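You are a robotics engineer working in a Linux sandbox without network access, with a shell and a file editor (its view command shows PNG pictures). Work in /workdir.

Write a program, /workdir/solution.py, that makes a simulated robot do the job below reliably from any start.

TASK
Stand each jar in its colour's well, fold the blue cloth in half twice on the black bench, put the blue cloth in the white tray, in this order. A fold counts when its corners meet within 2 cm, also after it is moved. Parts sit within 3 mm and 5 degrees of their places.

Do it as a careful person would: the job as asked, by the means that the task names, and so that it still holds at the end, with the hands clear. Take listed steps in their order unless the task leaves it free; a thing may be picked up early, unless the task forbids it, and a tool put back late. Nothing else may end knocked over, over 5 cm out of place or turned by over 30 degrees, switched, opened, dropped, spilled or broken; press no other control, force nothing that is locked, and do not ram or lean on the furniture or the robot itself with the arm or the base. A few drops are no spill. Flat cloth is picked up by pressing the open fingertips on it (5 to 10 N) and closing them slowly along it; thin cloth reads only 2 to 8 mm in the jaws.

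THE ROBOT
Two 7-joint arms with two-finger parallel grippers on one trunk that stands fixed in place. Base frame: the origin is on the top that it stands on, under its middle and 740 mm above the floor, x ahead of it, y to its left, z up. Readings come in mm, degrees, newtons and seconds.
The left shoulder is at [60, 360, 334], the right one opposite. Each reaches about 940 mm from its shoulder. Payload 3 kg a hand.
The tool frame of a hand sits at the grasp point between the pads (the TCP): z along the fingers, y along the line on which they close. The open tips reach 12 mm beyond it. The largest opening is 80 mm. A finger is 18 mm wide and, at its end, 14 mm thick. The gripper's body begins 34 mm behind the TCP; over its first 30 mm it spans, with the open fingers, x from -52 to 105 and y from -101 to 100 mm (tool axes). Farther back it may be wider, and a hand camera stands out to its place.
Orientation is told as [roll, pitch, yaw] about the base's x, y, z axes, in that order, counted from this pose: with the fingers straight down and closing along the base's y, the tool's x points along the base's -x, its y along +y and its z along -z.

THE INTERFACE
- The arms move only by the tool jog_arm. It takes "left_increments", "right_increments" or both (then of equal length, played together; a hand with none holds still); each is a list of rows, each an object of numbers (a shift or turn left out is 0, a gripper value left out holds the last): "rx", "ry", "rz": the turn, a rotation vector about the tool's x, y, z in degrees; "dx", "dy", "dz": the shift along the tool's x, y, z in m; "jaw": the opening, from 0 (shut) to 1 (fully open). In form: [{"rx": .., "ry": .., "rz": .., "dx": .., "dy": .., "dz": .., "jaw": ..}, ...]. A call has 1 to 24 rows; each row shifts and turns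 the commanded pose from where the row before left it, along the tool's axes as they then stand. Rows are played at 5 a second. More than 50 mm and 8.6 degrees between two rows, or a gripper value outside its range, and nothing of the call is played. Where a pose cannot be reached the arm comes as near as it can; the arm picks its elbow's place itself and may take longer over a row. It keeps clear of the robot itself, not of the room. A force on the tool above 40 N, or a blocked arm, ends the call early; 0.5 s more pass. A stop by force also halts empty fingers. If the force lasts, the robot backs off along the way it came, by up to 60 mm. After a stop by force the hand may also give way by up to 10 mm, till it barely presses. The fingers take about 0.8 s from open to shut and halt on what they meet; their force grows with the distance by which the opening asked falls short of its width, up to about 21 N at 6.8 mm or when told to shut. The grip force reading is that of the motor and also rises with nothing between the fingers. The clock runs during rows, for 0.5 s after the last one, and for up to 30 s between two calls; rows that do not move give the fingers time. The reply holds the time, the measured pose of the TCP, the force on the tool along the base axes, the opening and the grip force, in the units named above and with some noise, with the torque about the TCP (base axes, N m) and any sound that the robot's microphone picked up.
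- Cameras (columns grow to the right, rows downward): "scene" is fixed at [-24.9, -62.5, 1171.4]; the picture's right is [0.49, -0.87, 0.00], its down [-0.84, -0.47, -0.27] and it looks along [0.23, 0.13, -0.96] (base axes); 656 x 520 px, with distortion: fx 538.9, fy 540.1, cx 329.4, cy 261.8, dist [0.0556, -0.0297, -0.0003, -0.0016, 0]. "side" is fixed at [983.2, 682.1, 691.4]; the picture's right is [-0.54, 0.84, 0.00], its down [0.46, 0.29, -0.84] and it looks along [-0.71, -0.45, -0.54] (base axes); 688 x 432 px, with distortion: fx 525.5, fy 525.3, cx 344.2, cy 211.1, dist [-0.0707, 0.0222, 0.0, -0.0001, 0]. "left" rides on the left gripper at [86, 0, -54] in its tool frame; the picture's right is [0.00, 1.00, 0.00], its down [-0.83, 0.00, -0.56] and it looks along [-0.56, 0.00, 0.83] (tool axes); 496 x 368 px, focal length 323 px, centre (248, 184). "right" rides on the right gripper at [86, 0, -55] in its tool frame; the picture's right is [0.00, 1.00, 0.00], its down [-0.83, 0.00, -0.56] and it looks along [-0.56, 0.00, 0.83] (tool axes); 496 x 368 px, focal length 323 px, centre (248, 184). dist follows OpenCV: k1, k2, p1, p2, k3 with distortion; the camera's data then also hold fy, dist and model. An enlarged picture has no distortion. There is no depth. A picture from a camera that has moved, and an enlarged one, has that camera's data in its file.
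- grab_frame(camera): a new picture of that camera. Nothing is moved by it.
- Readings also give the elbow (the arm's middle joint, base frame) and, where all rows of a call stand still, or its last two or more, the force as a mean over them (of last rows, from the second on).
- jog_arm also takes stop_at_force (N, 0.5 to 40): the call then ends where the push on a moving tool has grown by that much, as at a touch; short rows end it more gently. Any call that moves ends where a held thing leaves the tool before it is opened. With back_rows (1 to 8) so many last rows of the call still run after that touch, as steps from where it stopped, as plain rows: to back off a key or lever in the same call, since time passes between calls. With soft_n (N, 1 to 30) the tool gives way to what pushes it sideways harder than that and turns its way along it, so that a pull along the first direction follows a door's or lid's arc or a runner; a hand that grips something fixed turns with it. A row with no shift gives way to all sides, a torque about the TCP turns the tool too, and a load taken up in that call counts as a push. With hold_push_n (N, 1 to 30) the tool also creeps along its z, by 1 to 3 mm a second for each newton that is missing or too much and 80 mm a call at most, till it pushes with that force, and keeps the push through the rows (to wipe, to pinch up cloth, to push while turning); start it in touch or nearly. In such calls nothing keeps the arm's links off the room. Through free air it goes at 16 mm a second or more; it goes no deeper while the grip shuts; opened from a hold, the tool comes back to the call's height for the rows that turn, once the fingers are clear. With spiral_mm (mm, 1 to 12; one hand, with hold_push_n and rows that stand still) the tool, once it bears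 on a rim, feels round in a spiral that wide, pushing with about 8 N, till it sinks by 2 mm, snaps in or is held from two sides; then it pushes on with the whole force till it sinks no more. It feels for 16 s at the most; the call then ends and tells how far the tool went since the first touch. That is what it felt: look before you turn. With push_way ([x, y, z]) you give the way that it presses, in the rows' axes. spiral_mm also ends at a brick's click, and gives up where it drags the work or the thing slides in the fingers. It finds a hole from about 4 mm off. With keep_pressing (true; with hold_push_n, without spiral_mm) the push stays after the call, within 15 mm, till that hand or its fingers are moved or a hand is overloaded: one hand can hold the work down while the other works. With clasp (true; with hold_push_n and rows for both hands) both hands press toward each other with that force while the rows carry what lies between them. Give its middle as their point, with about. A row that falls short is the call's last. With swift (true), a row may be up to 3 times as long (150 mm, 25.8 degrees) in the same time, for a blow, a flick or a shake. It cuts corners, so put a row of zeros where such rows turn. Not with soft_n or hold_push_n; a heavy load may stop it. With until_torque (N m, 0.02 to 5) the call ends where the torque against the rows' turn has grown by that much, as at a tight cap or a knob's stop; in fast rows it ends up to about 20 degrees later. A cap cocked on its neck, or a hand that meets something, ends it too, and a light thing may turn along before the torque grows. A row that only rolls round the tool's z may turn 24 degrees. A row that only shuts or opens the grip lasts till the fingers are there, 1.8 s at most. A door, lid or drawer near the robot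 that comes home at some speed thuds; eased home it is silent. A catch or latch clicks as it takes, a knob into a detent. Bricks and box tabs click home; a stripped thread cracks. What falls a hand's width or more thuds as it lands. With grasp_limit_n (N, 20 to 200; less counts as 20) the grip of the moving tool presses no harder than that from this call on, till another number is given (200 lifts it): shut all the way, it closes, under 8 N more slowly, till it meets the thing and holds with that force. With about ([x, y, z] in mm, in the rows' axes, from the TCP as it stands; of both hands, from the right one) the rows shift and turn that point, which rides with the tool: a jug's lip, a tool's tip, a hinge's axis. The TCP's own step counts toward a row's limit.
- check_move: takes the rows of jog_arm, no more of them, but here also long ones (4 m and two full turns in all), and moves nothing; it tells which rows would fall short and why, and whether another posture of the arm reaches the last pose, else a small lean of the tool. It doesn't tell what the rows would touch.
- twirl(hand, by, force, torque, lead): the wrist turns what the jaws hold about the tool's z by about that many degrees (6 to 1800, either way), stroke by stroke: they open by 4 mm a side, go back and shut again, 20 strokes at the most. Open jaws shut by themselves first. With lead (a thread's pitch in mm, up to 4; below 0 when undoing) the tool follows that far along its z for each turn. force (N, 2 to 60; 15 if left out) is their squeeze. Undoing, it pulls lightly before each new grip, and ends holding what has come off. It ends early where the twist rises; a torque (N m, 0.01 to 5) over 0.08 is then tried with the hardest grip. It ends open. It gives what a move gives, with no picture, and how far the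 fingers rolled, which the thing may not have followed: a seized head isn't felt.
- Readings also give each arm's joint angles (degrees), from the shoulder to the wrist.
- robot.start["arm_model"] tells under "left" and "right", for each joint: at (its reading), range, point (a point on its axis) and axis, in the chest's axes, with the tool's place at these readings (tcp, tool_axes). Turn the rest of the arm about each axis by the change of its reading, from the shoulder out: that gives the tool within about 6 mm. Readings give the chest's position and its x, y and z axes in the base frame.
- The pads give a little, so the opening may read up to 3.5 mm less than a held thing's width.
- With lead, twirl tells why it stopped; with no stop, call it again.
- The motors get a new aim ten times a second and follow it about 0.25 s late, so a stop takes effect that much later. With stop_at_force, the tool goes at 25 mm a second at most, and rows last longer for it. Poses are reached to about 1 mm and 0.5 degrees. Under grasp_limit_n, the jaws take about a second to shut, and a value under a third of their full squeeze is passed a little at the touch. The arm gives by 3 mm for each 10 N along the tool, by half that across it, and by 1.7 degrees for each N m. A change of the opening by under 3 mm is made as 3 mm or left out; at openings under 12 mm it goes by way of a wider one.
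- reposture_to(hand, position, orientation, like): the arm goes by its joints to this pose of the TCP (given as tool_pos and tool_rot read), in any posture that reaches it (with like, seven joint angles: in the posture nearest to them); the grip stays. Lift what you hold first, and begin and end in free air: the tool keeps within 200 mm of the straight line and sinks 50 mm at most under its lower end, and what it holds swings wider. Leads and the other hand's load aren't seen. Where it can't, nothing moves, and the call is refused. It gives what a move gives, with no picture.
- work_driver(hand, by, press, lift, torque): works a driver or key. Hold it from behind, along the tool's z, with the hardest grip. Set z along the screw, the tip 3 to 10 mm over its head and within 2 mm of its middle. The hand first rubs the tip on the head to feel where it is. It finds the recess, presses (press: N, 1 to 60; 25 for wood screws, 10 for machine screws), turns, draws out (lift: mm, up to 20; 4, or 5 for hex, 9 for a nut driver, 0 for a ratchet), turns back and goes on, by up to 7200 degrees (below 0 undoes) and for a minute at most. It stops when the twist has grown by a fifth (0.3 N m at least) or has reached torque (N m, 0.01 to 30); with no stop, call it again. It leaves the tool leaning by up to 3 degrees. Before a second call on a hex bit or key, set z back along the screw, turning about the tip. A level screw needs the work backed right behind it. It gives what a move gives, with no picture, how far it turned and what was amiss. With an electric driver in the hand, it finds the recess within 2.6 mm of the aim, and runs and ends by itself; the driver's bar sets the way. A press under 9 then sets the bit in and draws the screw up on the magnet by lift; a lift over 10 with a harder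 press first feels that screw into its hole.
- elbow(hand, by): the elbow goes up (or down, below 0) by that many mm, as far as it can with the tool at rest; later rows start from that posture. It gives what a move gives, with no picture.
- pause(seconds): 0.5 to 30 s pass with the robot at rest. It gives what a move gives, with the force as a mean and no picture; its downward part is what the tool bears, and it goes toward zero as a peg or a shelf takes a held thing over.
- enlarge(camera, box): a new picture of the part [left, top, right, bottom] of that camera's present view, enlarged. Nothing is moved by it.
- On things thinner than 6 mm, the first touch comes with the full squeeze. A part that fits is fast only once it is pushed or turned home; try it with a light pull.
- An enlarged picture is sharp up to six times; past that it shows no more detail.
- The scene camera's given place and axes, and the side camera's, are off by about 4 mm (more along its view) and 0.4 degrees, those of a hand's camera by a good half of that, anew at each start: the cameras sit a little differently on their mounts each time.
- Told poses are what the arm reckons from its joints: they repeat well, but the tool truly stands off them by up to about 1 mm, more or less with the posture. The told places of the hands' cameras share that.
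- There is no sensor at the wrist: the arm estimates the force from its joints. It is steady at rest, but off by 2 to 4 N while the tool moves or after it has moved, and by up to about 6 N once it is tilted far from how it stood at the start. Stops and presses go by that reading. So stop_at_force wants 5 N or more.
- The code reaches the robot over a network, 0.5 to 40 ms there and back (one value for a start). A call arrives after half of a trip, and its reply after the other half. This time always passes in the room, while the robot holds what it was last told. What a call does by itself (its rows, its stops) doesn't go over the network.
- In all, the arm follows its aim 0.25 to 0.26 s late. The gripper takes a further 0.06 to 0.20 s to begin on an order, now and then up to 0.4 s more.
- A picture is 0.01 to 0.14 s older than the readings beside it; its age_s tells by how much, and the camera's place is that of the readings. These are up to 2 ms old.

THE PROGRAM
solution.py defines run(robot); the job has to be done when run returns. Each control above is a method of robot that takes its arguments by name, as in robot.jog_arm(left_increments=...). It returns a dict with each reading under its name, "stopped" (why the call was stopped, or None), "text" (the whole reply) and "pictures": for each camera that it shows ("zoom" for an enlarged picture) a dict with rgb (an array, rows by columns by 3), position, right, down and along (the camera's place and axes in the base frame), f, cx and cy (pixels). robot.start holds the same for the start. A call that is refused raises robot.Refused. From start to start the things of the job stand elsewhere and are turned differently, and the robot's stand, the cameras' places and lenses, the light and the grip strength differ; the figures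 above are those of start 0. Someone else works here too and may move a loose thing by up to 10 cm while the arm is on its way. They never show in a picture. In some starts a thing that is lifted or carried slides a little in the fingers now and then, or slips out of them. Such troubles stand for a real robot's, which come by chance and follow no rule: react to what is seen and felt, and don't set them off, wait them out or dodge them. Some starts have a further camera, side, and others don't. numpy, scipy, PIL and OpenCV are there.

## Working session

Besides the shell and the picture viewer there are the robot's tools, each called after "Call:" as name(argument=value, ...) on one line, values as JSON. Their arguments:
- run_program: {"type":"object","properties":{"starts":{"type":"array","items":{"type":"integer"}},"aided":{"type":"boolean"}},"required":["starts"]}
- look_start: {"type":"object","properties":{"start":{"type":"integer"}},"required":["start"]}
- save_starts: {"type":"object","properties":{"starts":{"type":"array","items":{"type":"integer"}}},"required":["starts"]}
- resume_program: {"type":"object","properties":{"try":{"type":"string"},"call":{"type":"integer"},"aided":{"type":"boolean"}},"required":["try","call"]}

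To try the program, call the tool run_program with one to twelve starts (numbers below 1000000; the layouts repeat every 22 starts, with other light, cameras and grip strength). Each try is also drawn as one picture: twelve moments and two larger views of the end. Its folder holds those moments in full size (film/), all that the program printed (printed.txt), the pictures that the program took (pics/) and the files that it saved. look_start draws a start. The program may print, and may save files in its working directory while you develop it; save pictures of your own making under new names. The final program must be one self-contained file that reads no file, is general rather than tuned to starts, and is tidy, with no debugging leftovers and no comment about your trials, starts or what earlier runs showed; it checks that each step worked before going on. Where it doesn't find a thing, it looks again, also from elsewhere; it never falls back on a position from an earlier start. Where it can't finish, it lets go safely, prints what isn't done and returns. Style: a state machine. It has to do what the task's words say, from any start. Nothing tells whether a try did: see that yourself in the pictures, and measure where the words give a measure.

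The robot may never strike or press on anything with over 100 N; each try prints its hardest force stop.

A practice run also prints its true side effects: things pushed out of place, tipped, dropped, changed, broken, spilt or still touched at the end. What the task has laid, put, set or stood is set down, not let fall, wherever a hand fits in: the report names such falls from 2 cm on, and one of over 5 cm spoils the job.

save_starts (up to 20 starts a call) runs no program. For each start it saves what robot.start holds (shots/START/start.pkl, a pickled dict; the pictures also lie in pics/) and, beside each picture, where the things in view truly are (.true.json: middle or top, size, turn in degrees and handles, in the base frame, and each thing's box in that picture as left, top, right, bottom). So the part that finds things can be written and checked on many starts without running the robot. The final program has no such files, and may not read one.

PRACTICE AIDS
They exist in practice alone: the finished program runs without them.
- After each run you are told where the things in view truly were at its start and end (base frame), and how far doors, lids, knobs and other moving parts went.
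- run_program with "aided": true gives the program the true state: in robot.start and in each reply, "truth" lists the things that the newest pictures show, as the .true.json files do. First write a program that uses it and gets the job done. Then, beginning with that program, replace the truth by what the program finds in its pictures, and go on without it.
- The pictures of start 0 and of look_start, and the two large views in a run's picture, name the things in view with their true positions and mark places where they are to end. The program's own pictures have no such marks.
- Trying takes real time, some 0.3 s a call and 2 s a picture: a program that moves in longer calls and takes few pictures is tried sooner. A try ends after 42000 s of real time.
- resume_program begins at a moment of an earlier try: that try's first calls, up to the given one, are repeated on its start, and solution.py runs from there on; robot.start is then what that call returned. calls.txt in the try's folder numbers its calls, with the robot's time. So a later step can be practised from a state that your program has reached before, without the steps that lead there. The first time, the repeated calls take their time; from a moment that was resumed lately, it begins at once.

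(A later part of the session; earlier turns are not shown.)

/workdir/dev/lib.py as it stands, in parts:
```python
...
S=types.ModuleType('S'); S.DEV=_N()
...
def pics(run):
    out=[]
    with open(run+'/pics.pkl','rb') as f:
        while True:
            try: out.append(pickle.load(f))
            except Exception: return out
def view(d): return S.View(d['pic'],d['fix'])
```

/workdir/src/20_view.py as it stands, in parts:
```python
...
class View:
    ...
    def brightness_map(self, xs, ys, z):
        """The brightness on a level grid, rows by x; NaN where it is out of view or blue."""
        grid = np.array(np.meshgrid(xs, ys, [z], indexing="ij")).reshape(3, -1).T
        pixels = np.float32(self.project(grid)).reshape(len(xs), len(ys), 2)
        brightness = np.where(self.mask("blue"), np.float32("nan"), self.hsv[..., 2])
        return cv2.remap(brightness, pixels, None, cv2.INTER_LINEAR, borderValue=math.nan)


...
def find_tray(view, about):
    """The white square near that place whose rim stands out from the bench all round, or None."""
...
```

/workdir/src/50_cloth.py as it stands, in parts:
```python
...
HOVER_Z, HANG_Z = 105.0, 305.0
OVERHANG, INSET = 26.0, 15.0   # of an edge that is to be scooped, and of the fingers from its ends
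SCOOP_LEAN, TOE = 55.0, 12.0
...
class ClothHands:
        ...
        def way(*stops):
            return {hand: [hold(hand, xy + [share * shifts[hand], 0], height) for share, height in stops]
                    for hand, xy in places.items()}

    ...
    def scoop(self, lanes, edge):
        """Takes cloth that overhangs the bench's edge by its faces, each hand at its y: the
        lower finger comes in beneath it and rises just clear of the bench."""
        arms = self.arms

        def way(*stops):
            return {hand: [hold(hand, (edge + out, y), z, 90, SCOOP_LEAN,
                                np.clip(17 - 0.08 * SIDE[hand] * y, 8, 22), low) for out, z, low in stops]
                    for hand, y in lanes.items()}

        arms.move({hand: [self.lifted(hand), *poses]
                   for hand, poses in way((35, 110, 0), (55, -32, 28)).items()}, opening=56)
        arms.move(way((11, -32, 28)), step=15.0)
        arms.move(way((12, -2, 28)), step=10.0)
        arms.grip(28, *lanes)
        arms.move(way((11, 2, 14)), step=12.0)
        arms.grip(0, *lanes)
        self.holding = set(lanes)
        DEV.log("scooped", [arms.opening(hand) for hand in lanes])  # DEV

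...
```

```bash
cd /workdir && cat src/60_steps.py src/90_run.py; cat dev/devlog.py dev/build.py dev/lib.py dev/l.sh dev/v.sh dev/t_edge.py
```

```text
# ---------------------------------------------------------------- the cloth's states

LANE_X = 400.0
LEAST_READING = {1: 0.8, 2: 2.35, 4: 4.0}   # of the opening, with so many layers in the jaws


class ClothSteps:
    """The states that spread the cloth, fold it twice and lay it in the tray.

    Whatever hangs lowest from the fingers is a corner, and the corner that hangs lowest from
    another corner and a point on a far edge is its neighbour: so three regrasps bring one whole
    edge between the hands. For the folds the cloth is scooped up where it overhangs the bench,
    which takes all its layers and leaves no ridge in them."""

    def __init__(self, arms, wells):
        self.arms, self.hands = arms, ClothHands(arms)
        self.clear_y = max(xy[1] for xy in wells) + 55   # the holder ends short of this
        self.middle = WORK_MIDDLE.copy()
        self.edge = self.tray = self.shape = None
        self.folds = self.rounds = self.scoops = self.searches = 0
        self.side = CLOTH_SIDE
        self.overhangs, self.lanes = {}, {}

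    def view_cloth(self, distance):
        """Looks down on the whole cloth, and on the bench's edge before it."""
        for _ in range(3):
            view = self.hands.look_down(np.clip(self.middle, (390, -150), (440, 450)), distance)
            self.shape = shape_in(view)
            self.middle = self.shape.middle
            edge = find_bench_edge(view)
            DEV.log("view", edge, round(self.shape.area / 973), self.shape.box_corners().tolist() and self.shape.box_corners().round().astype(int).tolist())  # DEV
            self.edge = self.edge or edge
            if self.edge and view.shows(view.project(np.insert(self.shape.points, 2, 0, axis=1)), 3).all():
                return
            distance = 520
        if not self.edge:
            raise Trouble("the bench's edge is not in view")

    # spreading

    def inspect(self):
        """Finds the cloth, and tells whether a whole edge of it lies flat at the front."""
        self.folds = 0
        self.view_cloth(470)
        shape = self.shape
        right, left = shape.box()[:2]
        corners = shape.box_corners()[:2]
        self.side = norm(corners[1] - corners[0])
        square = all(abs(shape.corner_at(index).angle - 92) < 18 for index in (right, left))
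        straight = gap_to_line(shape.side(right, left), *corners).max() < 10
        placed = np.all(np.abs(corners - [self.edge - 30, 20]) < (70, 240))
        DEV.log("inspect", self.side, square, straight, placed)  # DEV
        if square and straight and placed and abs(self.side - CLOTH_SIDE) < 12 and shape.area > 0.5 * CLOTH_SIDE ** 2:
            self.scoops = 0
            return self.take_front_edge
        return self.pick_up

    def pick_up(self):
        """Takes the cloth by one end and draws it out along the bench."""
        self.rounds += 1
        ends = sorted(self.shape.ends(), key=lambda end: norm(end.xy - (LANE_X, 0)))
        self.hands.pinch("left", pinch_at_corner, self.shape, ends[0].xy)
        self.draw_out("left")
        return self.take_far_edge

    def draw_out(self, hand):
        """Hangs the cloth from this hand and lays it down, trailing, towards the hand's side."""
        hands, way = self.hands, SIDE[hand]
        hands.step_aside(OTHER[hand])
        hands.carry({hand: hands.lifted(hand, 170)}, {hand: hold(hand, (LANE_X, -190 * way), 440)})
        self.arms.wait(0.5)
        hands.carry({hand: hold(hand, (LANE_X, 40 * way), 260)}, {hand: hold(hand, (LANE_X, 265 * way), 45)})

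    def take_far_edge(self):
        """The right hand takes over, by an edge a hand's width from the trailing corner."""
        hands = self.hands
        shape, tail = hands.look_for_tail("right", (LANE_X, -60), towards(-90))
        spots = [shape.stretch(tail, way * 110)[-1] for way in (1, -1)]
        spot = max(spots, key=lambda xy: abs(xy[0] - shape.points[tail][0]))
        hands.pinch("right", pinch_at_edge, shape, spot)
        hands.let_go("left")
        self.draw_out("right")
        return self.take_first_corner

    def take_first_corner(self):
        hands = self.hands
        shape, tail = hands.look_for_tail("left", (LANE_X, 70), towards(90))
        hands.pinch("left", pinch_at_corner, shape, shape.points[tail])
        self.lay_in_over_edge(400.0, 0.0)
        now = self.arms.aim["right"]
        hands.carry({"right": at(now.p + [25, 30, 0], 50, now.R)})
        hands.let_go("right")
        return self.take_second_corner

    def take_second_corner(self):
        hands = self.hands
        shape, tail = hands.look_for_tail("right", (self.edge - 70, -10), towards(0))
        line = heading(self.arms.aim["left"].p[:2] - shape.points[tail])
        hands.pinch("right", pinch_at_corner, shape, shape.points[tail], line)
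        span = self.lay_in_over_edge(CLOTH_SIDE - 10, 15.0)
        hands.carry(pair(np.array([325.0, 15.0]), 35, span), step=25.0)
        hands.let_go(*HANDS)
        self.middle = np.array([LANE_X, 15.0])
        return self.inspect

    def lay_in_over_edge(self, widest, y):
        """Stretches the cloth between the hands, lowers it before the bench and draws it in
        over the edge, which smooths it. Returns how far apart the hands are."""
        arms, hands = self.arms, self.hands
        left, right = (arms.aim[hand].p[:2] for hand in HANDS)
        span, line = hands.span() - 5, heading(left - right)
        middle = np.array([self.edge - 70, y])
        hands.carry({hand: hands.lifted(hand, 150) for hand in HANDS},
                    pair((middle + (left + right) / 2) / 2, 230, span, (line + 90) / 2),
                    pair(middle, HANG_Z, span))
        arms.raise_elbows()
        if span < widest:
            arms.play({hand: [pose] for hand, pose in pair(middle, HANG_Z, widest).items()},
                      step=5.0, stop_at_force=5)
        DEV.log("stretched", span, hands.span())  # DEV
        span = hands.span() - 9
        hands.carry(pair(middle, HANG_Z, span))
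        stations = ((self.edge + 45, HANG_Z), (self.edge + 45, 130), (self.edge - 110, 125), (self.edge - 225, 140))
        hands.carry(*[pair(np.array([x, y]), z, span) for x, z in stations], step=32.0)
        return span

    # folding

    def take_front_edge(self):
        """Slides the cloth's front edge out over the bench's and scoops it up."""
        hands, layers = self.hands, 2 ** self.folds
        right, left = self.shape.box_corners()[:2]
        if self.folds < 2:
            self.lanes = {"left": left[1] - INSET, "right": right[1] + INSET}
        else:
            self.lanes = {"left": left[1] - 50}
        front = self.shape.side(*self.shape.box()[:2])
        self.overhangs = {hand: np.median(front[np.argsort(np.abs(front[:, 1] - y))[:9], 0]) - self.edge
                          for hand, y in self.lanes.items()}
        DEV.log("front", self.lanes, self.overhangs)  # DEV
        self.scoops += 1
        if self.scoops > 4:
            return self.pick_up
        # What droops over the edge hides its length, so it is drawn back and looked at again.
        drooping = max(self.overhangs.values()) > (8 if layers == 1 else OVERHANG + 6)
        shifts = {hand: -35.0 if drooping else OVERHANG - out for hand, out in self.overhangs.items()}
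        if max(map(abs, shifts.values())) > 4:
            if layers == 1:
                places = {hand: np.array([self.edge + self.overhangs[hand] - 60, y - 10 * SIDE[hand]])
                          for hand, y in self.lanes.items()}
            else:
                places = {"left": np.array([self.edge + self.overhangs["left"] - 65, (left + right)[1] / 2])}
                shifts = dict.fromkeys(shifts, np.mean(list(shifts.values())))
            hands.slide(places, shifts, layers)
            self.overhangs = {hand: out + shifts[hand] for hand, out in self.overhangs.items()}
        if drooping:
            return self.look_again
        hands.scoop(self.lanes, self.edge)
        if min(map(self.arms.opening, self.lanes)) < LEAST_READING[layers]:
            hands.let_go(*self.lanes, away=np.array([40.0, 0.0]))
            return self.look_again
        return (self.first_fold, self.second_fold, self.lay_in_tray)[self.folds]

    def look_again(self):
        self.view_cloth(430)
        return self.take_front_edge

    def lift_front_edge(self, z, lean=0.0):
        self.hands.carry(*[{hand: hold(hand, (self.edge - back, y), height, 90, leaning, TOE)
                            for hand, y in self.lanes.items()}
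                           for back, height, leaning in ((20, 110, 35), (40, z, lean))])

    def first_fold(self):
        """Turns the hanging sheet by a quarter and folds it along the bench, so that one end
        of the strip overhangs the front."""
        span = self.lanes["left"] - self.lanes["right"] + 4
        front = self.edge + OVERHANG - INSET + 1
        self.lift_front_edge(HANG_Z)
        self.arms.raise_elbows()
        self.hands.carry(pair(np.array([front - 105, self.clear_y + 90]), HANG_Z + 15, span, 45, 0, TOE / 2))
        short = {hand: out - 2 for hand, out in self.overhangs.items()}
        self.fold(0.0, towards(90), self.clear_y + self.side / 2, {"left": front, "right": front - span},
                  0.0, short, 16.0, 15.0)
        return self.check_fold

    def second_fold(self):
        self.lift_front_edge(HANG_Z)
        self.arms.raise_elbows()
        short = {"left": self.overhangs["left"] + 5, "right": self.overhangs["right"] + 1}
        self.fold(90.0, towards(0), self.edge - 35, self.lanes, TOE, short, 22.0, 22.0)
        return self.check_fold

    def fold(self, line, ahead, tail, lanes, toe, short, low, lean):
        """Lays the hanging cloth's lower half down with its end near `tail`, measured along
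        `ahead`, and carries the held edge back till the fingertips are `short` of that end."""
        arms, hands = self.arms, self.hands
        across = towards(line)
        backward = np.sign(ahead @ towards(line - 90))

        def station(marks, z, leaning=0.0):
            return {hand: hold(hand, marks[hand] * ahead + lanes[hand] * across, z, line, backward * leaning, toe)
                    for hand in HANDS}

        def from_tail(by, z, leaning=0.0):
            return station(dict.fromkeys(HANDS, tail + by), z, leaning)

        def lower_edge():
            seen = {hand: find_lower_edge(arms.look(hand), arms.aim[hand].p[:2], ahead, -SIDE[hand] * across)
                    for hand in HANDS}
            DEV.log("lower edge", seen)  # DEV
            if None in seen.values() or max(abs(mark - tail) for mark in seen.values()) > 45:
                raise Trouble("the lower half does not lie as it should")
            return seen

        length = self.side - 17
        trailing = -20.0 if line == 0 else 0.0
        hands.carry(from_tail(60, length + 12, trailing), step=30.0)
        hands.carry(from_tail(25, length - 20, trailing), from_tail(-62, length - 33, trailing),
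                    from_tail(-172, 135), from_tail(-132, 112), from_tail(-88, 88), step=25.0)
        marks = lower_edge()
        hands.carry(station({hand: marks[hand] - short[hand] - 26 for hand in HANDS}, 52, 0.7 * lean), step=15.0)
        for _ in range(3):
            marks = {hand: mark - short[hand] for hand, mark in lower_edge().items()}
            goal = station(marks, low, lean)
            if max(norm(goal[hand].p - arms.aim[hand].p) for hand in HANDS) < 2.5:
                break
            hands.carry(goal, step=12.0)
        hands.let_go(*HANDS, away=15 * ahead)
        self.middle = np.mean([marks[hand] * ahead + lanes[hand] * across for hand in HANDS], 0) - 50 * ahead

    def is_folded(self, folds):
        """Whether the outline last seen is the rectangle that so many good folds leave."""
        shape = self.shape
        wanted = sorted([self.side / 2, self.side / (1 if folds == 1 else 2)])
        DEV.log("folded?", np.sort(shape.sides) - wanted, shape.area / shape.sides.prod())  # DEV
        return np.abs(np.sort(shape.sides) - wanted).max() < 14 and shape.area > 0.9 * shape.sides.prod()

    def check_fold(self):
        self.view_cloth(400)
        if not self.is_folded(self.folds + 1):
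            return self.pick_up
        self.folds += 1
        self.scoops = 0
        return self.take_front_edge if self.folds == 1 else self.look_for_tray

    # into the tray

    def look_for_tray(self):
        places = ((340, 520), (300, 620), (400, 420), (420, 640))
        place = np.array(places[self.searches % len(places)], float)
        self.searches += 1
        self.tray = find_tray(self.hands.look_down(place, 480), place)
        return self.look_again if self.tray else self.look_for_tray

    def tray_station(self, along, z, lean):
        """The left hand over the tray, so far along that one of its axes which points away
        from the arm."""
        outward = heading(self.tray.middle - (60, 360))
        turn = outward + (self.tray.turn - outward + 45) % 90 - 45
        xy = self.tray.middle + along * towards(turn) + 14 * towards(turn + 90)
        return {"left": hold("left", xy, z, turn + 90, lean)}

    def lay_in_tray(self):
        arms, hands = self.arms, self.hands
        self.lift_front_edge(210, 25)
        hands.carry(self.tray_station(70, 215, 25), step=30.0)
        self.tray = find_tray(arms.look("left"), self.tray.middle) or self.tray
        hands.carry(self.tray_station(-55, 205, 30), self.tray_station(-55, 175, 30), step=25.0)
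        arms.wait(0.5)
        hands.carry(*[self.tray_station(*stop) for stop in ((-40, 135, 30), (10, 80, 28), (33, 38, 24), (46, 28, 22))],
                    step=15.0)
        ahead = self.tray_station(15, 0, 0)["left"].p - self.tray_station(0, 0, 0)["left"].p
        hands.let_go("left", away=ahead[:2])
        return self.check_tray

    def check_tray(self):
        view = self.hands.look_down(np.maximum(self.tray.middle, (320, 0)), 430)
        self.shape = Shape(find_cloth(view, TRAY_FLOOR + 8))
        self.middle = self.shape.middle
        self.tray = find_tray(view, self.tray.middle) or self.tray
        DEV.log("in tray", outside_tray(self.tray, self.shape.points).max(), self.is_folded(2))  # DEV
        return None

    def recover(self):
        self.hands.put_down()
        if self.rounds >= DEV.rounds: return None  # DEV
        return self.inspect


# ---------------------------------------------------------------- the state machine

def work(robot, part, state, steps):
    """Runs one part's states until one names no successor; tells whether that was reached."""
    for _ in range(steps):
        DEV.log("STATE", state.__name__)  # DEV
        if state.__name__ == "pick_up" and part.rounds >= DEV.rounds: return False  # DEV
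        try:
            state = state()
        except (Trouble, robot.Refused) as trouble:
            DEV.log("TROUBLE", trouble)  # DEV
            state = part.recover
        if state is None:
            return True
    return False


def run(robot):
    arms = Arms(robot)
    jars = JarSteps(arms)
    if not work(robot, jars, jars.survey, 90):
        print("Not done: the jars are not all in their wells, and the cloth is not folded.")
        return
    cloth = ClothSteps(arms, list(jars.wells.values()))
    if not work(robot, cloth, cloth.inspect, 60):
        print("Not done: the cloth is not folded twice and in the tray.")
import pickle, time, numpy as np
from scipy.spatial.transform import Rotation as _R
_M=pickle.load(open('/workdir/shots/0/start.pkl','rb'))['arm_model']
def skeleton(h,q):
    m=_M[h]; P=np.array(m['point']+[m['tcp']],float); Ax=np.array(m['axis'],float)
    for j in range(7):
        r=_R.from_rotvec(Ax[j]/np.linalg.norm(Ax[j])*(q[j]-m['at'][j]),degrees=True).as_matrix()
        P[j+1:]=(P[j+1:]-P[j])@r.T+P[j]; Ax[j+1:]=Ax[j+1:]@r.T
    P[:,2]+=334; d=(P[7]-P[6])/np.linalg.norm(P[7]-P[6])
    pts=[P[0]-[0,0,300],P[0],P[2],P[3],P[4],P[7]-207*d,P[7]-100*d]
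    return np.vstack([np.linspace(a,b,12) for a,b in zip(pts,pts[1:])])
class _Dev:
    def __init__(s):
        s.f=open('log.txt','w',buffering=1); s.n=0; s.rounds=2; s.t=time.time(); s.truth={}; s.pk=open('pics.pkl','wb')
    def log(s,*a):
        with np.printoptions(precision=1,suppress=True,linewidth=200): print(*a,file=s.f)
    def reply(s,arms,r):
        t=time.time(); L=arms.readings
        for h in ('left','right'):
            q=np.radians(L[h+'_joint angles']); x=60+316*np.sin(q[1])*np.cos(q[0])
            if x<-120 or q[3]>np.radians(172): s.log('WARN posture',h,round(x),L[h+'_joint angles'],L[h+'_tool_pos'])
        a,b=(skeleton(h,L[h+'_joint angles']) for h in ('left','right')); D=np.linalg.norm(a[:,None]-b,axis=2)
        if D.min()<165: s.log('WARN arms',round(D.min()),np.array(np.unravel_index(D.argmin(),D.shape))/12)
        s.log('  t%.1f (%.0fs)'%(L['clock'],t-s.t),*[f"{h[0].upper()} {np.round(L[h+'_tool_pos']).astype(int).tolist()}{np.round(L[h+'_tool_rot']).astype(int).tolist()} F{np.round(L[h+'_wrist_force']).astype(int).tolist()} o{L[h+'_opening']} q{np.round(L[h+'_joint angles']).astype(int).tolist()}".replace(', ',',') for h in ('left','right')],r['stopped'] or '', *[f'{k}={r[k]}' for k in r if not k.startswith(('left_','right_','chest','clock','text','pictures','stopped','truth','left joints','right joints','stops so'))]); s.text=r['text']; s.t=t
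    def picture(s,arms,cam,r):
        for t in r.get('truth',[]): s.truth[t['name']]=t
        pickle.dump(dict(cam=cam,pic=r['pictures'][cam],fix=arms.fix.get(cam,np.zeros(6)),truth=r.get('truth'),read={k:v for k,v in arms.readings.items() if k.startswith(('left_','right_','clock'))}),s.pk); s.pk.flush()
        c=[t for t in r.get('truth',[]) if 'cloth' in t['name']]
        new=c and c[0]['own_corners']!=getattr(s,'oc',0); s.oc=c[0]['own_corners'] if c else 0
        s.log('  pic',s.n,cam,*([np.array(c[0]['own_corners']).astype(int).tolist(),c[0]['top_z'],c[0]['lies_open']] if new else [])); s.n+=1
DEV=_Dev()
import sys,glob,re
final='final' in sys.argv
extra=[a for a in sys.argv[1:] if a.endswith('.py')]
txt=''.join(open(f).read() for f in sorted(glob.glob('/workdir/src/*.py')))
if final:
    txt=''.join(l for l in txt.splitlines(True) if not l.rstrip().endswith('# DEV'))
else:
    txt=txt.replace('HANDS = (','import sys; sys.path.insert(0,"/workdir/dev")\nfrom devlog import DEV\nHANDS = (',1)
    for e in extra: txt+='\n\n'+open(e).read()
open('/workdir/solution.py','w').write(txt.rstrip()+'\n')
compile(txt,'solution.py','exec')
import glob,pickle,sys,types
import numpy as np
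class _N:
    truth={}
    def __getattr__(s,k): return lambda *a,**k: None
S=types.ModuleType('S'); S.DEV=_N()
exec(compile(''.join(open(f).read() for f in sorted(glob.glob('/workdir/src/*.py'))),'src','exec'),S.__dict__)
def pics(run):
    out=[]
    with open(run+'/pics.pkl','rb') as f:
        while True:
            try: out.append(pickle.load(f))
            except Exception: return out
def view(d): return S.View(d['pic'],d['fix'])
#!/bin/bash
grep -v '^  pic [0-9]* [a-z]*$' /workdir/runs/$1*/log.txt | sed 's/ q\[[^]]*\]//g; s/array(//g; s/np.float64(//g; s/\.0\b//g; s/, /,/g; s/stopped in row/STOP/; s/the force on the tool//' | cut -c1-${2:-150}
#!/bin/bash
# v.sh RUNDIR COLS W [first] [last]
cd /workdir; python3 - "$@" <<'PY'
import sys; sys.path.insert(0,'dev')
import cv2
from lib import *; from mont import mont
a=sys.argv[1:]
P=list(enumerate(pics(glob.glob('runs/'+a[0]+'*')[0])))
if len(a)>3: P=[P[int(k)] for k in a[3].split(',')] if ',' in a[3] else P[int(a[3]):int(a[4]) if len(a)>4 else None]
ims=[]
for k,p in P:
    i=p['pic']['rgb'][...,::-1].copy(); cv2.putText(i,f"{k} {p['cam']}",(4,20),0,0.7,(0,255,255),2); ims.append(i)
mont(ims,'view/m.png',int(a[1]),int(a[2]))
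PY
import sys; sys.path[:0]=['/workdir/dev','/workdir']
import os; os.chdir('/tmp')
import solution as S, numpy as np, glob, time
from lib import pics
S.DEV.log=lambda *a: None
for d in sorted(glob.glob('/workdir/runs/0[012]*')):
    try: P=list(pics(d))
    except Exception: continue
    out=[]
    for k,p in enumerate(P):
        if p['cam']=='left' and p['pic']['along'][2]<-0.99 and 380<p['pic']['position'][0]<450 and p['pic']['position'][2]>350:
            v=S.View(p['pic'],p['fix']); e=S.find_bench_edge(v); out.append(None if e is None else round(e,1))
    if out: print(d[-12:],out[:6],P[-1]['fix'].any())
```

```bash
cd /workdir && cat > dev/t_edge2.py <<'EOF'
import sys; sys.path[:0]=['/workdir/dev']
from lib import *
import cv2
out=[]
for d in sorted(glob.glob('/workdir/runs/0[012]*')):
    try: P=list(pics(d))
    except Exception: continue
    for k,p in enumerate(P):
        if p['cam']=='left' and p['pic']['along'][2]<-0.99 and 380<p['pic']['position'][0]<450 and p['pic']['position'][2]>350 and p['fix'].any():
            v=view(p); xs=np.arange(512,545,2.0)
            m=v.brightness_map(xs,v.place[1]+np.arange(-300,300,4.),0.)
            print(d[-11:],k,np.round(v.place),np.round(np.nanmedian(m,1)*100).astype(int)); break
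EOF
python3 dev/t_edge2.py | head -20; grep -n -i bench shots/0/pics/000_scene.true.json | head; python3 - <<'EOF'
import json,glob
f=glob.glob('/workdir/shots/0/**/*scene*.true.json',recursive=True)[0]
for t in json.load(open(f)): print(str(t)[:300])
EOF
```

```text
/008_start0 29 [400. 419. 455.] [30 30 30 30 31 31 31 31 35 47 50 50 50 50 50 50 50]
008_start13 29 [399. 417. 454.] [38 39 39 39 40 40 40 40 44 58 63 63 64 64 64 64 64]
008_start18 31 [400. 422. 454.] [22 23 23 23 23 23 23 24 24 34 40 40 40 40 40 40 40]
/008_start3 30 [399. 420. 453.] [20 20 20 21 21 21 21 21 22 29 35 35 35 35 35 35 35]
/008_start4 32 [398. 421. 454.] [33 33 33 33 34 34 34 34 34 42 57 56 56 56 56 56 56]
/009_start0 26 [403. -51. 502.] [32 32 32 32 32 32 32 33 40 52 54 53 53 54 54 53 53]
/009_start1 27 [399. -47. 500.] [32 32 33 33 33 33 33 32 34 47 53 53 53 53 53 53 54]
009_start10 26 [401. -49. 498.] [34 34 34 34 34 34 34 34 35 43 56 58 57 57 57 57 57]
/009_start5 24 [400. -51. 501.] [30 30 30 30 30 30 30 30 31 41 51 51 51 51 51 50 50]
/009_start6 30 [398. -46. 501.] [33 33 33 33 34 34 34 34 41 51 56 56 56 56 56 55 55]
/009_start7 26 [398. -50. 502.] [24 25 25 25 25 25 25 25 28 40 43 43 43 43 42 43 43]
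1:{"time_s": 0.0, "things": [{"name": "rough paste jar", "centre": [458.0, -19.0, 22.0], "size": [34.0, 34.0, 44.0], "yaw": 77.0, "tilt": 0, "foot_top_z": [0.0, 44.0], "box": [408, 199, 424, 220]}, {"name": "coarse paste jar", "centre": [306.0, 77.0, 22.0], "size": [34.0, 34.0, 44.0], "yaw": -15.0, "tilt": 0, "foot_top_z": [0.0, 44.0], "box": [338, 235, 354, 255]}, {"name": "medium paste jar", "centre": [220.0, -320.0, 22.0], "size": [34.0, 34.0, 44.0], "yaw": -169.0, "tilt": 0, "foot_top_z": [0.0, 44.0], "box": [481, 361, 503, 379]}, {"name": "fine paste jar", "centre": [330.0, -69.0, 22.0], "size": [34.0, 34.0, 44.0], "yaw": 76.0, "tilt": 0, "foot_top_z": [0.0, 44.0], "box": [401, 259, 419, 278]}, {"name": "blue cloth", "centre": [294.0, 280.0, 19.0], "corners": [[386.0, 348.0, 7.0], [265.0, 389.0, 1.0], [238.0, 179.0, 1.0], [286.0, 163.0, 1.0]], "top_z": 61.0, "own_corners": [[286.0, 163.0, 1.0], [239.0, 288.0, 1.0], [284.0, 389.0, 1.0], [322.0, 305.0, 61.0]], "lies_open": 0.26, "box": [218, 164, 309, 251]}, {"name": "black bench", "top": [150.0, 200.0, 0.0], "size": [1290.0, 750.0], "yaw": 90.0}, {"name": "tray", "top": [339.0, 538.0, 4.0], "size": [234.0, 234.0], "yaw": 101.0}, {"name": "white tray", "centre": [339.0, 538.0, 15.0], "size": [240.0, 240.0, 30.0], "yaw": 101.0, "tilt": 0, "foot_top_z": [0.0, 30.0], "box": [116, 80, 248, 202]}, {"name": "paste holder", "centre": [200.0, -120.0, 12.0], "size": [240.0, 70.0, 24.0], "yaw": 90.0, "tilt": 0, "foot_top_z": [0.0, 24.0], "box": [345, 290, 460, 375]}]}
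time_s
things
```

```bash
cd /workdir && python3 - <<'EOF'
import re
p='src/50_cloth.py'; s=open(p).read()
s=s.replace("OVERHANG, INSET = 26.0, 15.0 ","OVERHANG, INSET = 22.0, 15.0 ")
s=s.replace("way((35, 110, 0), (55, -32, 28))","way((31, 110, 0), (51, -32, 28))").replace("way((11, -32, 28))","way((7, -32, 28))").replace("way((12, -2, 28))","way((8, -2, 28))").replace("way((11, 2, 14))","way((7, 2, 14))")
open(p,'w').write(s)
p='src/60_steps.py'; s=open(p).read()
s=s.replace("(8 if layers == 1 else OVERHANG + 6)","(4 if layers == 1 else OVERHANG + 6)")
s=s.replace("short = {hand: out - 2 for hand, out in self.overhangs.items()}","short = {hand: out + 2 for hand, out in self.overhangs.items()}")
s=s.replace('{"left": self.overhangs["left"] + 5, "right": self.overhangs["right"] + 1}','{"left": self.overhangs["left"] + 9, "right": self.overhangs["right"] + 5}')
s=s.replace("self.edge - 35, self.lanes","self.edge - 39, self.lanes")
s=s.replace("((self.edge + 45, HANG_Z), (self.edge + 45, 130), (self.edge - 110, 125), (self.edge - 225, 140))","((self.edge + 41, HANG_Z), (self.edge + 41, 130), (self.edge - 114, 125), (self.edge - 229, 140))")
open(p,'w').write(s)
EOF
cat > dev/t_tray.py <<'EOF'
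import sys; sys.path[:0]=['/workdir/dev']
from lib import *
import time
for d in sorted(glob.glob('/workdir/runs/0[012]*')):
    try: P=list(pics(d))
    except Exception: continue
    n=0
    for k,p in enumerate(P):
        if p['cam']=='left' and p['pic']['along'][2]<-0.95 and p['pic']['position'][1]>380 and p['pic']['position'][2]>250 and p['truth']:
            T=[t for t in p['truth'] if t['name']=='white tray']
            if not T: continue
            v=view(p); t0=time.time(); r=S.find_tray(v,np.array([340.,520])); c=np.array(T[0]['centre'][:2])
            print(d[-11:],k,np.round(v.place),c,None if r is None else (np.round(r.middle-c),round((r.turn-T[0]['yaw']+45)%90-45)),round(time.time()-t0,2)); n+=1
            if n>1: break
EOF
python3 dev/t_tray.py | cut -c1-130 | tail -42
```

```text
/008_start0 1 [399. 419. 454.] [339. 538.] (array([-3., -2.]), 1) 0.12
/008_start0 25 [340. 540. 495.] [339. 538.] (array([1., 2.]), 1) 0.11
008_start13 1 [399. 421. 454.] [363. 520.] (array([1., 0.]), 0) 0.11
008_start13 20 [338. 538. 494.] [363. 520.] (array([1., 0.]), 0) 0.1
008_start18 1 [400. 420. 454.] [297. 576.] (array([-1.,  4.]), -1) 0.11
008_start18 27 [337. 539. 496.] [297. 576.] (array([-1.,  0.]), -1) 0.11
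/008_start3 1 [399. 421. 455.] [331. 557.] (array([ 1., -1.]), 0) 0.11
/008_start3 26 [340. 540. 493.] [331. 557.] (array([ 1., -1.]), 0) 0.11
/008_start4 1 [399. 421. 455.] [305. 498.] (array([3., 2.]), -1) 0.11
/008_start4 28 [342. 539. 495.] [305. 498.] (array([-1., -2.]), -1) 0.11
/009_start0 1 [399. 419. 454.] [339. 538.] (array([-3., -2.]), 1) 0.11
/009_start1 1 [399. 422. 455.] [295. 574.] (array([ 1., -2.]), 1) 0.11
009_start10 1 [400. 421. 454.] [300. 508.] (array([4., 0.]), 0) 0.11
/009_start5 1 [400. 420. 454.] [291. 564.] (array([5., 0.]), 0) 0.11
/009_start6 1 [400. 419. 455.] [261. 575.] (array([3., 1.]), -1) 0.11
/009_start7 1 [400. 420. 454.] [327. 513.] (array([ 1., -1.]), 0) 0.11
```

```bash
cd /workdir && python3 dev/build.py
```

```text
(no output)
```

Call:
run_program(starts=[0,1,3,5,6,7,9,10], aided=true)

```text
start 0: the program ran to its end; ended at 338 s after 211 calls; force stops 0; side effects: none; picture: runs/030_start0/film.png
truly, at the start (base frame, mm): rough paste jar middle [458.0, -19.0, 22.0], turned 77.0 degrees; coarse paste jar middle [306.0, 77.0, 22.0], turned -15.0 degrees; medium paste jar middle [220.0, -320.0, 22.0], turned -169.0 degrees; fine paste jar middle [330.0, -69.0, 22.0], turned 76.0 degrees; blue cloth middle [294.0, 280.0, 19.0], its own corners [[286.0, 163.0, 1.0], [239.0, 288.0, 1.0], [284.0, 389.0, 1.0], [322.0, 305.0, 61.0]], 26% lying open; black bench top [150.0, 200.0, 0.0], turned 90.0 degrees; tray top [339.0, 538.0, 4.0], turned 101.0 degrees; white tray middle [339.0, 538.0, 15.0], turned 101.0 degrees; paste holder middle [200.0, -120.0, 12.0], turned 90.0 degrees
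truly, at the end (base frame, mm): rough paste jar middle [196.0, -210.0, 28.0], turned 62.0 degrees; coarse paste jar middle [196.0, -151.0, 28.0], turned -30.0 degrees; medium paste jar middle [196.0, -90.0, 28.0], turned -154.0 degrees; fine paste jar middle [196.0, -30.0, 28.0], turned 61.0 degrees; blue cloth middle [302.0, 8.0, 9.0], its own corners [[340.0, -170.0, 1.0], [231.0, 1.0, 33.0], [282.0, 227.0, 1.0], [239.0, 5.0, 25.0]], 33% lying open; black bench top [150.0, 200.0, 0.0], turned 90.0 degrees; tray top [339.0, 538.0, 4.0], turned 101.0 degrees
Not done: the cloth is not folded twice and in the tray.

start 1: the program ran to its end; ended at 237 s after 167 calls; force stops 0; side effects: none; picture: runs/030_start1/film.png
truly, at the start (base frame, mm): rough paste jar middle [262.0, -353.0, 22.0], turned -28.0 degrees; coarse paste jar middle [475.0, -121.0, 22.0], turned -122.0 degrees; medium paste jar middle [258.0, 77.0, 22.0], turned -80.0 degrees; fine paste jar middle [428.0, -6.0, 22.0], turned 133.0 degrees; blue cloth middle [354.0, 193.0, 21.0], its own corners [[333.0, 72.0, 1.0], [316.0, 200.0, 1.0], [420.0, 287.0, 1.0], [416.0, 233.0, 49.0]], 22% lying open; black bench top [150.0, 200.0, 0.0], turned 90.0 degrees; tray top [295.0, 574.0, 4.0], turned 59.0 degrees
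truly, at the end (base frame, mm): rough paste jar middle [196.0, -210.0, 28.0], turned -28.0 degrees; coarse paste jar middle [196.0, -150.0, 28.0], turned -137.0 degrees; medium paste jar middle [196.0, -90.0, 28.0], turned -50.0 degrees; fine paste jar middle [197.0, -30.0, 28.0], turned 116.0 degrees; blue cloth middle [313.0, -9.0, 11.0], its own corners [[345.0, 194.0, 11.0], [384.0, -14.0, 13.0], [379.0, -119.0, 1.0], [383.0, -20.0, 8.0]], 31% lying open; black bench top [150.0, 200.0, 0.0], turned 90.0 degrees; tray top [295.0, 574.0, 4.0], turned 59.0 degrees

start 3: the program ran to its end; ended at 262 s after 181 calls; force stops 0; side effects: none; picture: runs/030_start3/film.png
truly, at the start (base frame, mm): rough paste jar middle [371.0, -95.0, 22.0], turned -80.0 degrees; coarse paste jar middle [446.0, -146.0, 22.0], turned 13.0 degrees; medium paste jar middle [338.0, -217.0, 22.0], turned 34.0 degrees; fine paste jar middle [271.0, 12.0, 22.0], turned -176.0 degrees; blue cloth middle [297.0, 198.0, 22.0], its own corners [[275.0, 81.0, 1.0], [271.0, 218.0, 1.0], [353.0, 297.0, 1.0], [248.0, 239.0, 26.0]], 19% lying open; black bench top [150.0, 200.0, 0.0], turned 90.0 degrees; tray top [331.0, 557.0, 4.0], turned 84.0 degrees; white tray middle [331.0, 557.0, 15.0], turned 84.0 degrees
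truly, at the end (base frame, mm): rough paste jar middle [196.0, -210.0, 28.0], turned -95.0 degrees; coarse paste jar middle [196.0, -150.0, 28.0], turned -1.0 degrees; medium paste jar middle [195.0, -90.0, 28.0], turned 20.0 degrees; fine paste jar middle [196.0, -31.0, 28.0], turned -161.0 degrees; blue cloth middle [408.0, 103.0, 15.0], its own corners [[403.0, 14.0, 3.0], [401.0, 21.0, 2.0], [447.0, 64.0, 1.0], [302.0, 107.0, 1.0]], 26% lying open; black bench top [150.0, 200.0, 0.0], turned 90.0 degrees; tray top [331.0, 557.0, 4.0], turned 84.0 degrees; paste holder middle [200.0, -120.0, 12.0], turned 90.0 degrees; white tray middle [331.0, 557.0, 15.0], turned 84.0 degrees

start 5: the program ran to its end; ended at 180 s after 130 calls; force stops 0; side effects: none; picture: runs/030_start5/film.png
truly, at the start (base frame, mm): rough paste jar middle [280.0, -317.0, 22.0], turned 120.0 degrees; coarse paste jar middle [466.0, -224.0, 22.0], turned -179.0 degrees; medium paste jar middle [378.0, -10.0, 22.0], turned 118.0 degrees; fine paste jar middle [382.0, -102.0, 22.0], turned 131.0 degrees; blue cloth middle [263.0, 199.0, 22.0], its own corners [[306.0, 86.0, 1.0], [248.0, 208.0, 1.0], [272.0, 300.0, 1.0], [255.0, 261.0, 27.0]], 22% lying open; black bench top [150.0, 200.0, 0.0], turned 90.0 degrees; tray top [291.0, 564.0, 4.0], turned 98.0 degrees
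truly, at the end (base frame, mm): rough paste jar middle [196.0, -210.0, 28.0], turned 105.0 degrees; coarse paste jar middle [197.0, -150.0, 28.0], turned 165.0 degrees; medium paste jar middle [197.0, -90.0, 28.0], turned 103.0 degrees; fine paste jar middle [197.0, -30.0, 28.0], turned 116.0 degrees; blue cloth middle [365.0, 115.0, 23.0], its own corners [[382.0, 167.0, 1.0], [421.0, 111.0, 1.0], [335.0, 30.0, 1.0], [413.0, 105.0, 1.0]], 21% lying open; black bench top [150.0, 200.0, 0.0], turned 90.0 degrees; tray top [291.0, 564.0, 4.0], turned 98.0 degrees; paste holder middle [200.0, -120.0, 12.0], turned 90.0 degrees

start 6: the program ran to its end; ended at 175 s after 125 calls; force stops 0; side effects: none; picture: runs/030_start6/film.png
truly, at the start (base frame, mm): rough paste jar middle [280.0, -146.0, 22.0], turned 24.0 degrees; coarse paste jar middle [315.0, -81.0, 22.0], turned 101.0 degrees; medium paste jar middle [444.0, -36.0, 22.0], turned 101.0 degrees; fine paste jar middle [218.0, 76.0, 22.0], turned 147.0 degrees; blue cloth middle [285.0, 243.0, 23.0], its own corners [[232.0, 141.0, 1.0], [253.0, 272.0, 1.0], [371.0, 316.0, 1.0], [245.0, 281.0, 27.0]], 19% lying open; black bench top [150.0, 200.0, 0.0], turned 90.0 degrees; tray top [261.0, 575.0, 4.0], turned 99.0 degrees; white tray middle [261.0, 575.0, 15.0], turned 99.0 degrees; paste holder middle [200.0, -120.0, 12.0], turned 90.0 degrees
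truly, at the end (base frame, mm): rough paste jar middle [195.0, -210.0, 28.0], turned 69.0 degrees; coarse paste jar middle [196.0, -150.0, 28.0], turned 85.0 degrees; medium paste jar middle [195.0, -90.0, 28.0], turned 86.0 degrees; fine paste jar middle [196.0, -30.0, 28.0], turned 132.0 degrees; blue cloth middle [348.0, 103.0, 20.0], its own corners [[366.0, 125.0, 1.0], [401.0, 121.0, 4.0], [367.0, 16.0, 4.0], [420.0, 64.0, 1.0]], 17% lying open; black bench top [150.0, 200.0, 0.0], turned 90.0 degrees; tray top [261.0, 575.0, 4.0], turned 99.0 degrees; paste holder middle [200.0, -120.0, 12.0], turned 90.0 degrees

start 7: the program ran to its end; ended at 358 s after 221 calls; force stops 3, the hardest at 40 N; side effects: none; picture: runs/030_start7/film.png
truly, at the start (base frame, mm): rough paste jar middle [478.0, -82.0, 22.0], turned -85.0 degrees; coarse paste jar middle [193.0, 66.0, 22.0], turned -1.0 degrees; medium paste jar middle [340.0, -3.0, 22.0], turned 67.0 degrees; fine paste jar middle [331.0, -122.0, 22.0], turned -124.0 degrees; blue cloth middle [292.0, 240.0, 23.0], its own corners [[323.0, 128.0, 1.0], [262.0, 255.0, 1.0], [314.0, 360.0, 1.0], [240.0, 255.0, 44.0]], 19% lying open; black bench top [150.0, 200.0, 0.0], turned 90.0 degrees; tray top [327.0, 513.0, 4.0], turned 88.0 degrees; white tray middle [327.0, 513.0, 15.0], turned 88.0 degrees; paste holder middle [200.0, -120.0, 12.0], turned 90.0 degrees
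truly, at the end (base frame, mm): rough paste jar middle [196.0, -210.0, 28.0], turned -100.0 degrees; coarse paste jar middle [196.0, -150.0, 28.0], turned -17.0 degrees; medium paste jar middle [196.0, -91.0, 28.0], turned 52.0 degrees; fine paste jar middle [196.0, -30.0, 28.0], turned -139.0 degrees; blue cloth middle [393.0, 38.0, 19.0], its own corners [[383.0, 5.0, 1.0], [440.0, 64.0, 8.0], [415.0, 86.0, 3.0], [373.0, 71.0, 1.0]], 21% lying open; black bench top [150.0, 200.0, 0.0], turned 90.0 degrees; tray top [327.0, 513.0, 4.0], turned 88.0 degrees; paste holder middle [200.0, -120.0, 12.0], turned 90.0 degrees

start 9: the program ran to its end; ended at 161 s after 123 calls; force stops 0; side effects: none; picture: runs/030_start9/film.png
truly, at the start (base frame, mm): rough paste jar middle [392.0, -279.0, 22.0], turned -111.0 degrees; coarse paste jar middle [370.0, -60.0, 22.0], turned -22.0 degrees; medium paste jar middle [212.0, 140.0, 22.0], turned -49.0 degrees; fine paste jar middle [316.0, -295.0, 22.0], turned -88.0 degrees; blue cloth middle [299.0, 249.0, 21.0], its own corners [[330.0, 136.0, 1.0], [271.0, 260.0, 1.0], [300.0, 352.0, 1.0], [256.0, 278.0, 39.0]], 19% lying open; black bench top [150.0, 200.0, 0.0], turned 90.0 degrees; tray top [237.0, 580.0, 4.0], turned 106.0 degrees
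truly, at the end (base frame, mm): rough paste jar middle [196.0, -210.0, 28.0], turned -126.0 degrees; coarse paste jar middle [196.0, -149.0, 28.0], turned -37.0 degrees; medium paste jar middle [196.0, -90.0, 28.0], turned -64.0 degrees; fine paste jar middle [197.0, -30.0, 28.0], turned -103.0 degrees; blue cloth middle [381.0, 133.0, 20.0], its own corners [[380.0, 59.0, 1.0], [427.0, 103.0, 13.0], [375.0, 103.0, 1.0], [393.0, 223.0, 1.0]], 19% lying open; black bench top [150.0, 200.0, 0.0], turned 90.0 degrees; tray top [237.0, 580.0, 4.0], turned 106.0 degrees; paste holder middle [200.0, -120.0, 12.0], turned 90.0 degrees

start 10: the program ran to its end; ended at 182 s after 133 calls; force stops 0; side effects: none; picture: runs/030_start10/film.png
truly, at the start (base frame, mm): rough paste jar middle [310.0, -136.0, 22.0], turned -120.0 degrees; coarse paste jar middle [390.0, 62.0, 22.0], turned -57.0 degrees; medium paste jar middle [210.0, 71.0, 22.0], turned -87.0 degrees; fine paste jar middle [436.0, -76.0, 22.0], turned 79.0 degrees; blue cloth middle [355.0, 174.0, 28.0], its own corners [[400.0, 98.0, 1.0], [326.0, 185.0, 1.0], [380.0, 291.0, 1.0], [288.0, 220.0, 18.0]], 20% lying open; black bench top [150.0, 200.0, 0.0], turned 90.0 degrees; tray top [300.0, 508.0, 4.0], turned 86.0 degrees; white tray middle [300.0, 508.0, 15.0], turned 86.0 degrees; paste holder middle [200.0, -120.0, 12.0], turned 90.0 degrees
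truly, at the end (base frame, mm): rough paste jar middle [197.0, -210.0, 28.0], turned -135.0 degrees; coarse paste jar middle [196.0, -150.0, 28.0], turned -29.0 degrees; medium paste jar middle [197.0, -90.0, 28.0], turned -102.0 degrees; fine paste jar middle [196.0, -31.0, 28.0], turned 64.0 degrees; blue cloth middle [417.0, 123.0, 21.0], its own corners [[382.0, 92.0, 5.0], [410.0, 100.0, 1.0], [484.0, 113.0, 1.0], [456.0, 77.0, 2.0]], 23% lying open; tray top [300.0, 508.0, 4.0], turned 86.0 degrees; paste holder middle [200.0, -120.0, 12.0], turned 90.0 degrees
```

```bash
cd /workdir; cat > dev/s.sh <<'EOF'
#!/bin/bash
# short story of the cloth part of each run
for d in /workdir/runs/$1*; do echo "== $(basename $d)"; awk '/STATE inspect/{f=1} f' $d/log.txt | grep -E '^(STATE|TROUBLE|pinched|scooped|stretched|SHORT|WARN|inspect|folded|in tray|front|lower)|stopped in' | sed 's/ q\[[^]]*\]//g; s/np.float64(//g; s/np.True_/T/g; s/np.False_/F/g; s/\(\.[0-9]\)[0-9]*/\1/g; s/^  \(t[0-9.]*\).*stopped in row/\1 STOP/; s/STATE /\n>/; s/the force on the tool//' | tr '\n' ' ' | sed 's/  >/\n>/g; s/  */ /g' | cut -c1-${2:-220}; echo; done
EOF
chmod +x dev/s.sh; dev/s.sh 030
```

```text
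== 030_start0
 >inspect inspect 218.1 False False False
>pick_up WARN posture left -1 [26.0, -12.4, 17.8, 172.3, 7.8, 31.9, -82.4] [258.8, 185.6, 105.1] pinched left [257.6 183.7 12.3] -116 4.1 4.1
>take_far_edge pinched right [388.8 10.8 12.3] 52 0.0 0.0 pinched right [382.9 20.4 11.5] 45 7.1 2.4
>take_first_corner WARN posture left -131 [-43.5, -56.3, 78.3, 141.5, 46.6, 70.3, -88.9] [399.9, 119.6, 233.8] pinched left [326.3 18. 12.3] -129 6.3 2.2 t185.0 STOP 7 (right hand): changed by as much as was asked; the c
>take_second_corner TROUBLE the hands would come too close
>recover
>inspect inspect 227.0 False False False
>pick_up pinched left [327.1 -91.8 12.3] -67 2.5 2.5
>take_far_edge pinched right [406.9 36.5 12.3] 149 7.6 5.0
>take_first_corner pinched left [431.3 -8.3 12.3] -142 15.3 15.3 t288.6 STOP 8 (right hand): changed by as much as was asked; the commanded pose now lies on the row's line, as far along as the tool got stretched 253.4 30
>take_second_corner pinched right [ 338.9 -153.8 12.3] 63 3.6 2.1 stretched 300.1 302.0
>inspect inspect 445.5 False False False
>pick_up 

== 030_start1
 >inspect inspect 281.4 True False False
>pick_up pinched left [310.7 93.8 12.3] -123 5.0 5.0
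>take_far_edge pinched right [389.3 47.7 12.3] 130 0.0 0.0 pinched right [398. 54.6 11.5] 128 7.8 7.6
>take_first_corner pinched left [394.7 8.3 12.3] -132 2.3 2.3 t178.3 STOP 9 (left hand): changed by as much as was asked; the commanded pose now lies on the row's line, as far along as the tool got stretched 268.3 331.2
>take_second_corner pinched right [ 379.6 -127.2 12.3] 82 0.0 0.0 t206.4 STOP 5 (right hand): changed by as much as was asked; the commanded pose now lies on the row's line, as far along as the tool got pinched right [ 3
>inspect inspect 418.4 False False False
>pick_up TROUBLE the cloth's corner is not where it was seen
>recover 

== 030_start10
 >inspect inspect 230.2 False False False
>pick_up t101.8 STOP 5 (left hand): changed by as much as was asked; the commanded pose now lies on the row's line, as far along as the tool got pinched left [381.8 79.3 13.7] -54 14.1 8.0
>take_far_edge TROUBLE the hands would come too close
>recover
>inspect inspect 158.9 False False True
>pick_up pinched left [283.4 64.2 12.3] -108 3.1 3.1
>take_far_edge TROUBLE the hands would come too close
>recover 

== 030_start3
 >inspect inspect 262.6 True False False
>pick_up t91.2 STOP 5 (left hand): changed by as much as was asked; the commanded pose now lies on the row's line, as far along as the tool got pinched left [260.9 118.9 15.1] 0 6.6 3.2
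>take_far_edge pinched right [435.6 32.6 12.3] 94 6.1 5.1
>take_first_corner pinched left [422.6 36.5 12.3] -48 2.6 2.6 t161.8 STOP 10 (left hand): changed by as much as was asked; the commanded pose now lies on the row's line, as far along as the tool got stretched 297.3 368.7
>take_second_corner TROUBLE the hands would come too close
>recover
>inspect inspect 162.5 False False True
>pick_up pinched left [355.8 -53. 12.3] -51 1.9 1.9
>take_far_edge pinched right [371.4 -8.2 12.3] 108 2.4 2.2
>take_first_corner pinched left [381.1 37.2 12.3] -110 10.2 9.8 t251.1 STOP 6 (left hand): the held thing left the tool; the commanded pose is now the measured one stretched 297.7 345.8 TROUBLE the cloth has slipped out
>recover 

== 030_start5
 >inspect inspect 219.5 False False False
>pick_up t91.7 STOP 5 (left hand): changed by as much as was asked; the commanded pose now lies on the row's line, as far along as the tool got pinched left [267.2 104. 14.4] -132 8.6 3.4
>take_far_edge TROUBLE the hands would come too close
>recover
>inspect inspect 81.8 False True True
>pick_up pinched left [465.7 42.5 12.3] -93 0.0 0.0 pinched left [483. 68.7 11.5] -69 6.5 2.1
>take_far_edge TROUBLE the hands would come too close
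>recover 

== 030_start6
 >inspect inspect 163.5 False False False
>pick_up WARN posture left -15 [19.5, -14.6, 33.5, 172.7, 16.5, 33.0, -24.5] [235.5, 168.0, 105.7] t99.9 STOP 5 (left hand): changed by as much as was asked; the commanded pose now lies on the row's line, as far along as
>take_far_edge TROUBLE the hands would come too close
>recover
>inspect inspect 125.2 False False True
>pick_up pinched left [421.4 8.8 12.3] -104 5.2 2.4
>take_far_edge TROUBLE the hands would come too close
>recover 

== 030_start7
 >inspect inspect 263.9 True False False
>pick_up t103.7 STOP 5 (left hand): changed by as much as was asked; the commanded pose now lies on the row's line, as far along as the tool got pinched left [289.3 141.3 13.1] -83 3.6 2.9
>take_far_edge pinched right [486.3 81.5 12.3] 83 3.2 3.2
>take_first_corner pinched left [430.2 -15.7 12.3] -43 0.0 0.0 t173.0 STOP 5 (left hand): changed by as much as was asked; the commanded pose now lies on the row's line, as far along as the tool got pinched left [433.1 -
>take_second_corner pinched right [ 340.8 -127.1 12.3] 129 0.0 0.0 t224.3 STOP 1 (right hand): passed its limit at 40 N (the readings are from after the stop); the commanded pose is now the measured one t224.9 STOP 1 (ri
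>inspect inspect 397.6 False False False
>pick_up pinched left [ 312.3 -163.1 12.3] -71 2.3 2.2
>take_far_edge pinched right [377.5 10.2 12.3] 149 5.3 3.1
>take_first_corner pinched left [413.6 -35.4 12.3] -106 3.5 3.5 t335.2 STOP 5 (right hand): changed by as much as was asked; the commanded pose now lies on the row's line, as far along as the tool got stretched 225.9 249
>take_second_corner TROUBLE the hands would come too close
>recover 

== 030_start9
 >inspect inspect 249.7 False False False
>pick_up pinched left [299.7 152.3 12.3] -88 5.3 5.3
>take_far_edge TROUBLE the hands would come too close
>recover
>inspect inspect 128.7 False True False
>pick_up TROUBLE the cloth's corner is not where it was seen
>recover 
```

```bash
cd /workdir && awk '/STATE inspect/{f=1} f' runs/030_start0/log.txt | grep -E '^(STATE|  pic|pinched|stretched)' | cut -c1-130 | head -70; dev/v.sh 030_start0 5 330 22
```

```text
STATE inspect
  pic 23 left
STATE pick_up
  pic 24 left
pinched left [257.6 183.7  12.3] -116 4.1 4.1
STATE take_far_edge
  pic 25 right [[400, 247, 42], [370, 68, 23], [331, -77, 1], [453, 88, 1]] 71.0 0.38
  pic 26 right
pinched right [388.8  10.8  12.3] 52 0.0 0.0
  pic 27 right [[400, 247, 42], [370, 76, 21], [328, -74, 1], [456, 90, 1]] 71.0 0.38
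  pic 28 right [[401, 247, 42], [370, 76, 21], [328, -74, 1], [456, 90, 1]] 71.0 0.38
pinched right [382.9  20.4  11.5] 45 7.1 2.4
STATE take_first_corner
  pic 29 left [[319, 45, 1], [438, -148, 1], [414, -294, 1], [390, -101, 1]] 61.0 0.33
  pic 30 left
pinched left [326.3  18.   12.3] -129 6.3 2.2
stretched 287.39089559105116 333.70037458774306
STATE take_second_corner
  pic 31 right [[300, 174, 134], [332, -7, 2], [347, -185, 1], [402, 4, 1]] 144.0 0.33
STATE recover
STATE inspect
  pic 32 left [[358, 100, 25], [420, 49, 4], [310, -115, 1], [452, 109, 1]] 76.0 0.33
  pic 33 left
STATE pick_up
  pic 34 left
pinched left [327.1 -91.8  12.3] -67 2.5 2.5
STATE take_far_edge
  pic 35 right [[461, -59, 1], [339, 92, 1], [401, 254, 43], [396, 146, 1]] 56.0 0.36
  pic 36 right
pinched right [406.9  36.5  12.3] 149 7.6 5.0
STATE take_first_corner
  pic 37 left [[436, -377, 5], [360, -148, 5], [429, 31, 17], [342, -146, 11]] 62.0 0.32
  pic 38 left [[436, -377, 4], [360, -148, 5], [429, 31, 17], [342, -146, 11]] 62.0 0.32
pinched left [431.3  -8.3  12.3] -142 15.3 15.3
stretched 253.41601135311294 306.5002610113081
STATE take_second_corner
  pic 39 right [[356, -179, 2], [231, 18, 13], [288, 182, 132], [228, 27, 15]] 146.0 0.26
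  pic 40 right
pinched right [ 338.9 -153.8   12.3] 63 3.6 2.1
stretched 300.1898135050996 302.0
STATE inspect
  pic 41 left [[340, -170, 1], [231, 1, 33], [282, 227, 1], [239, 5, 25]] 33.0 0.33
STATE pick_up
```

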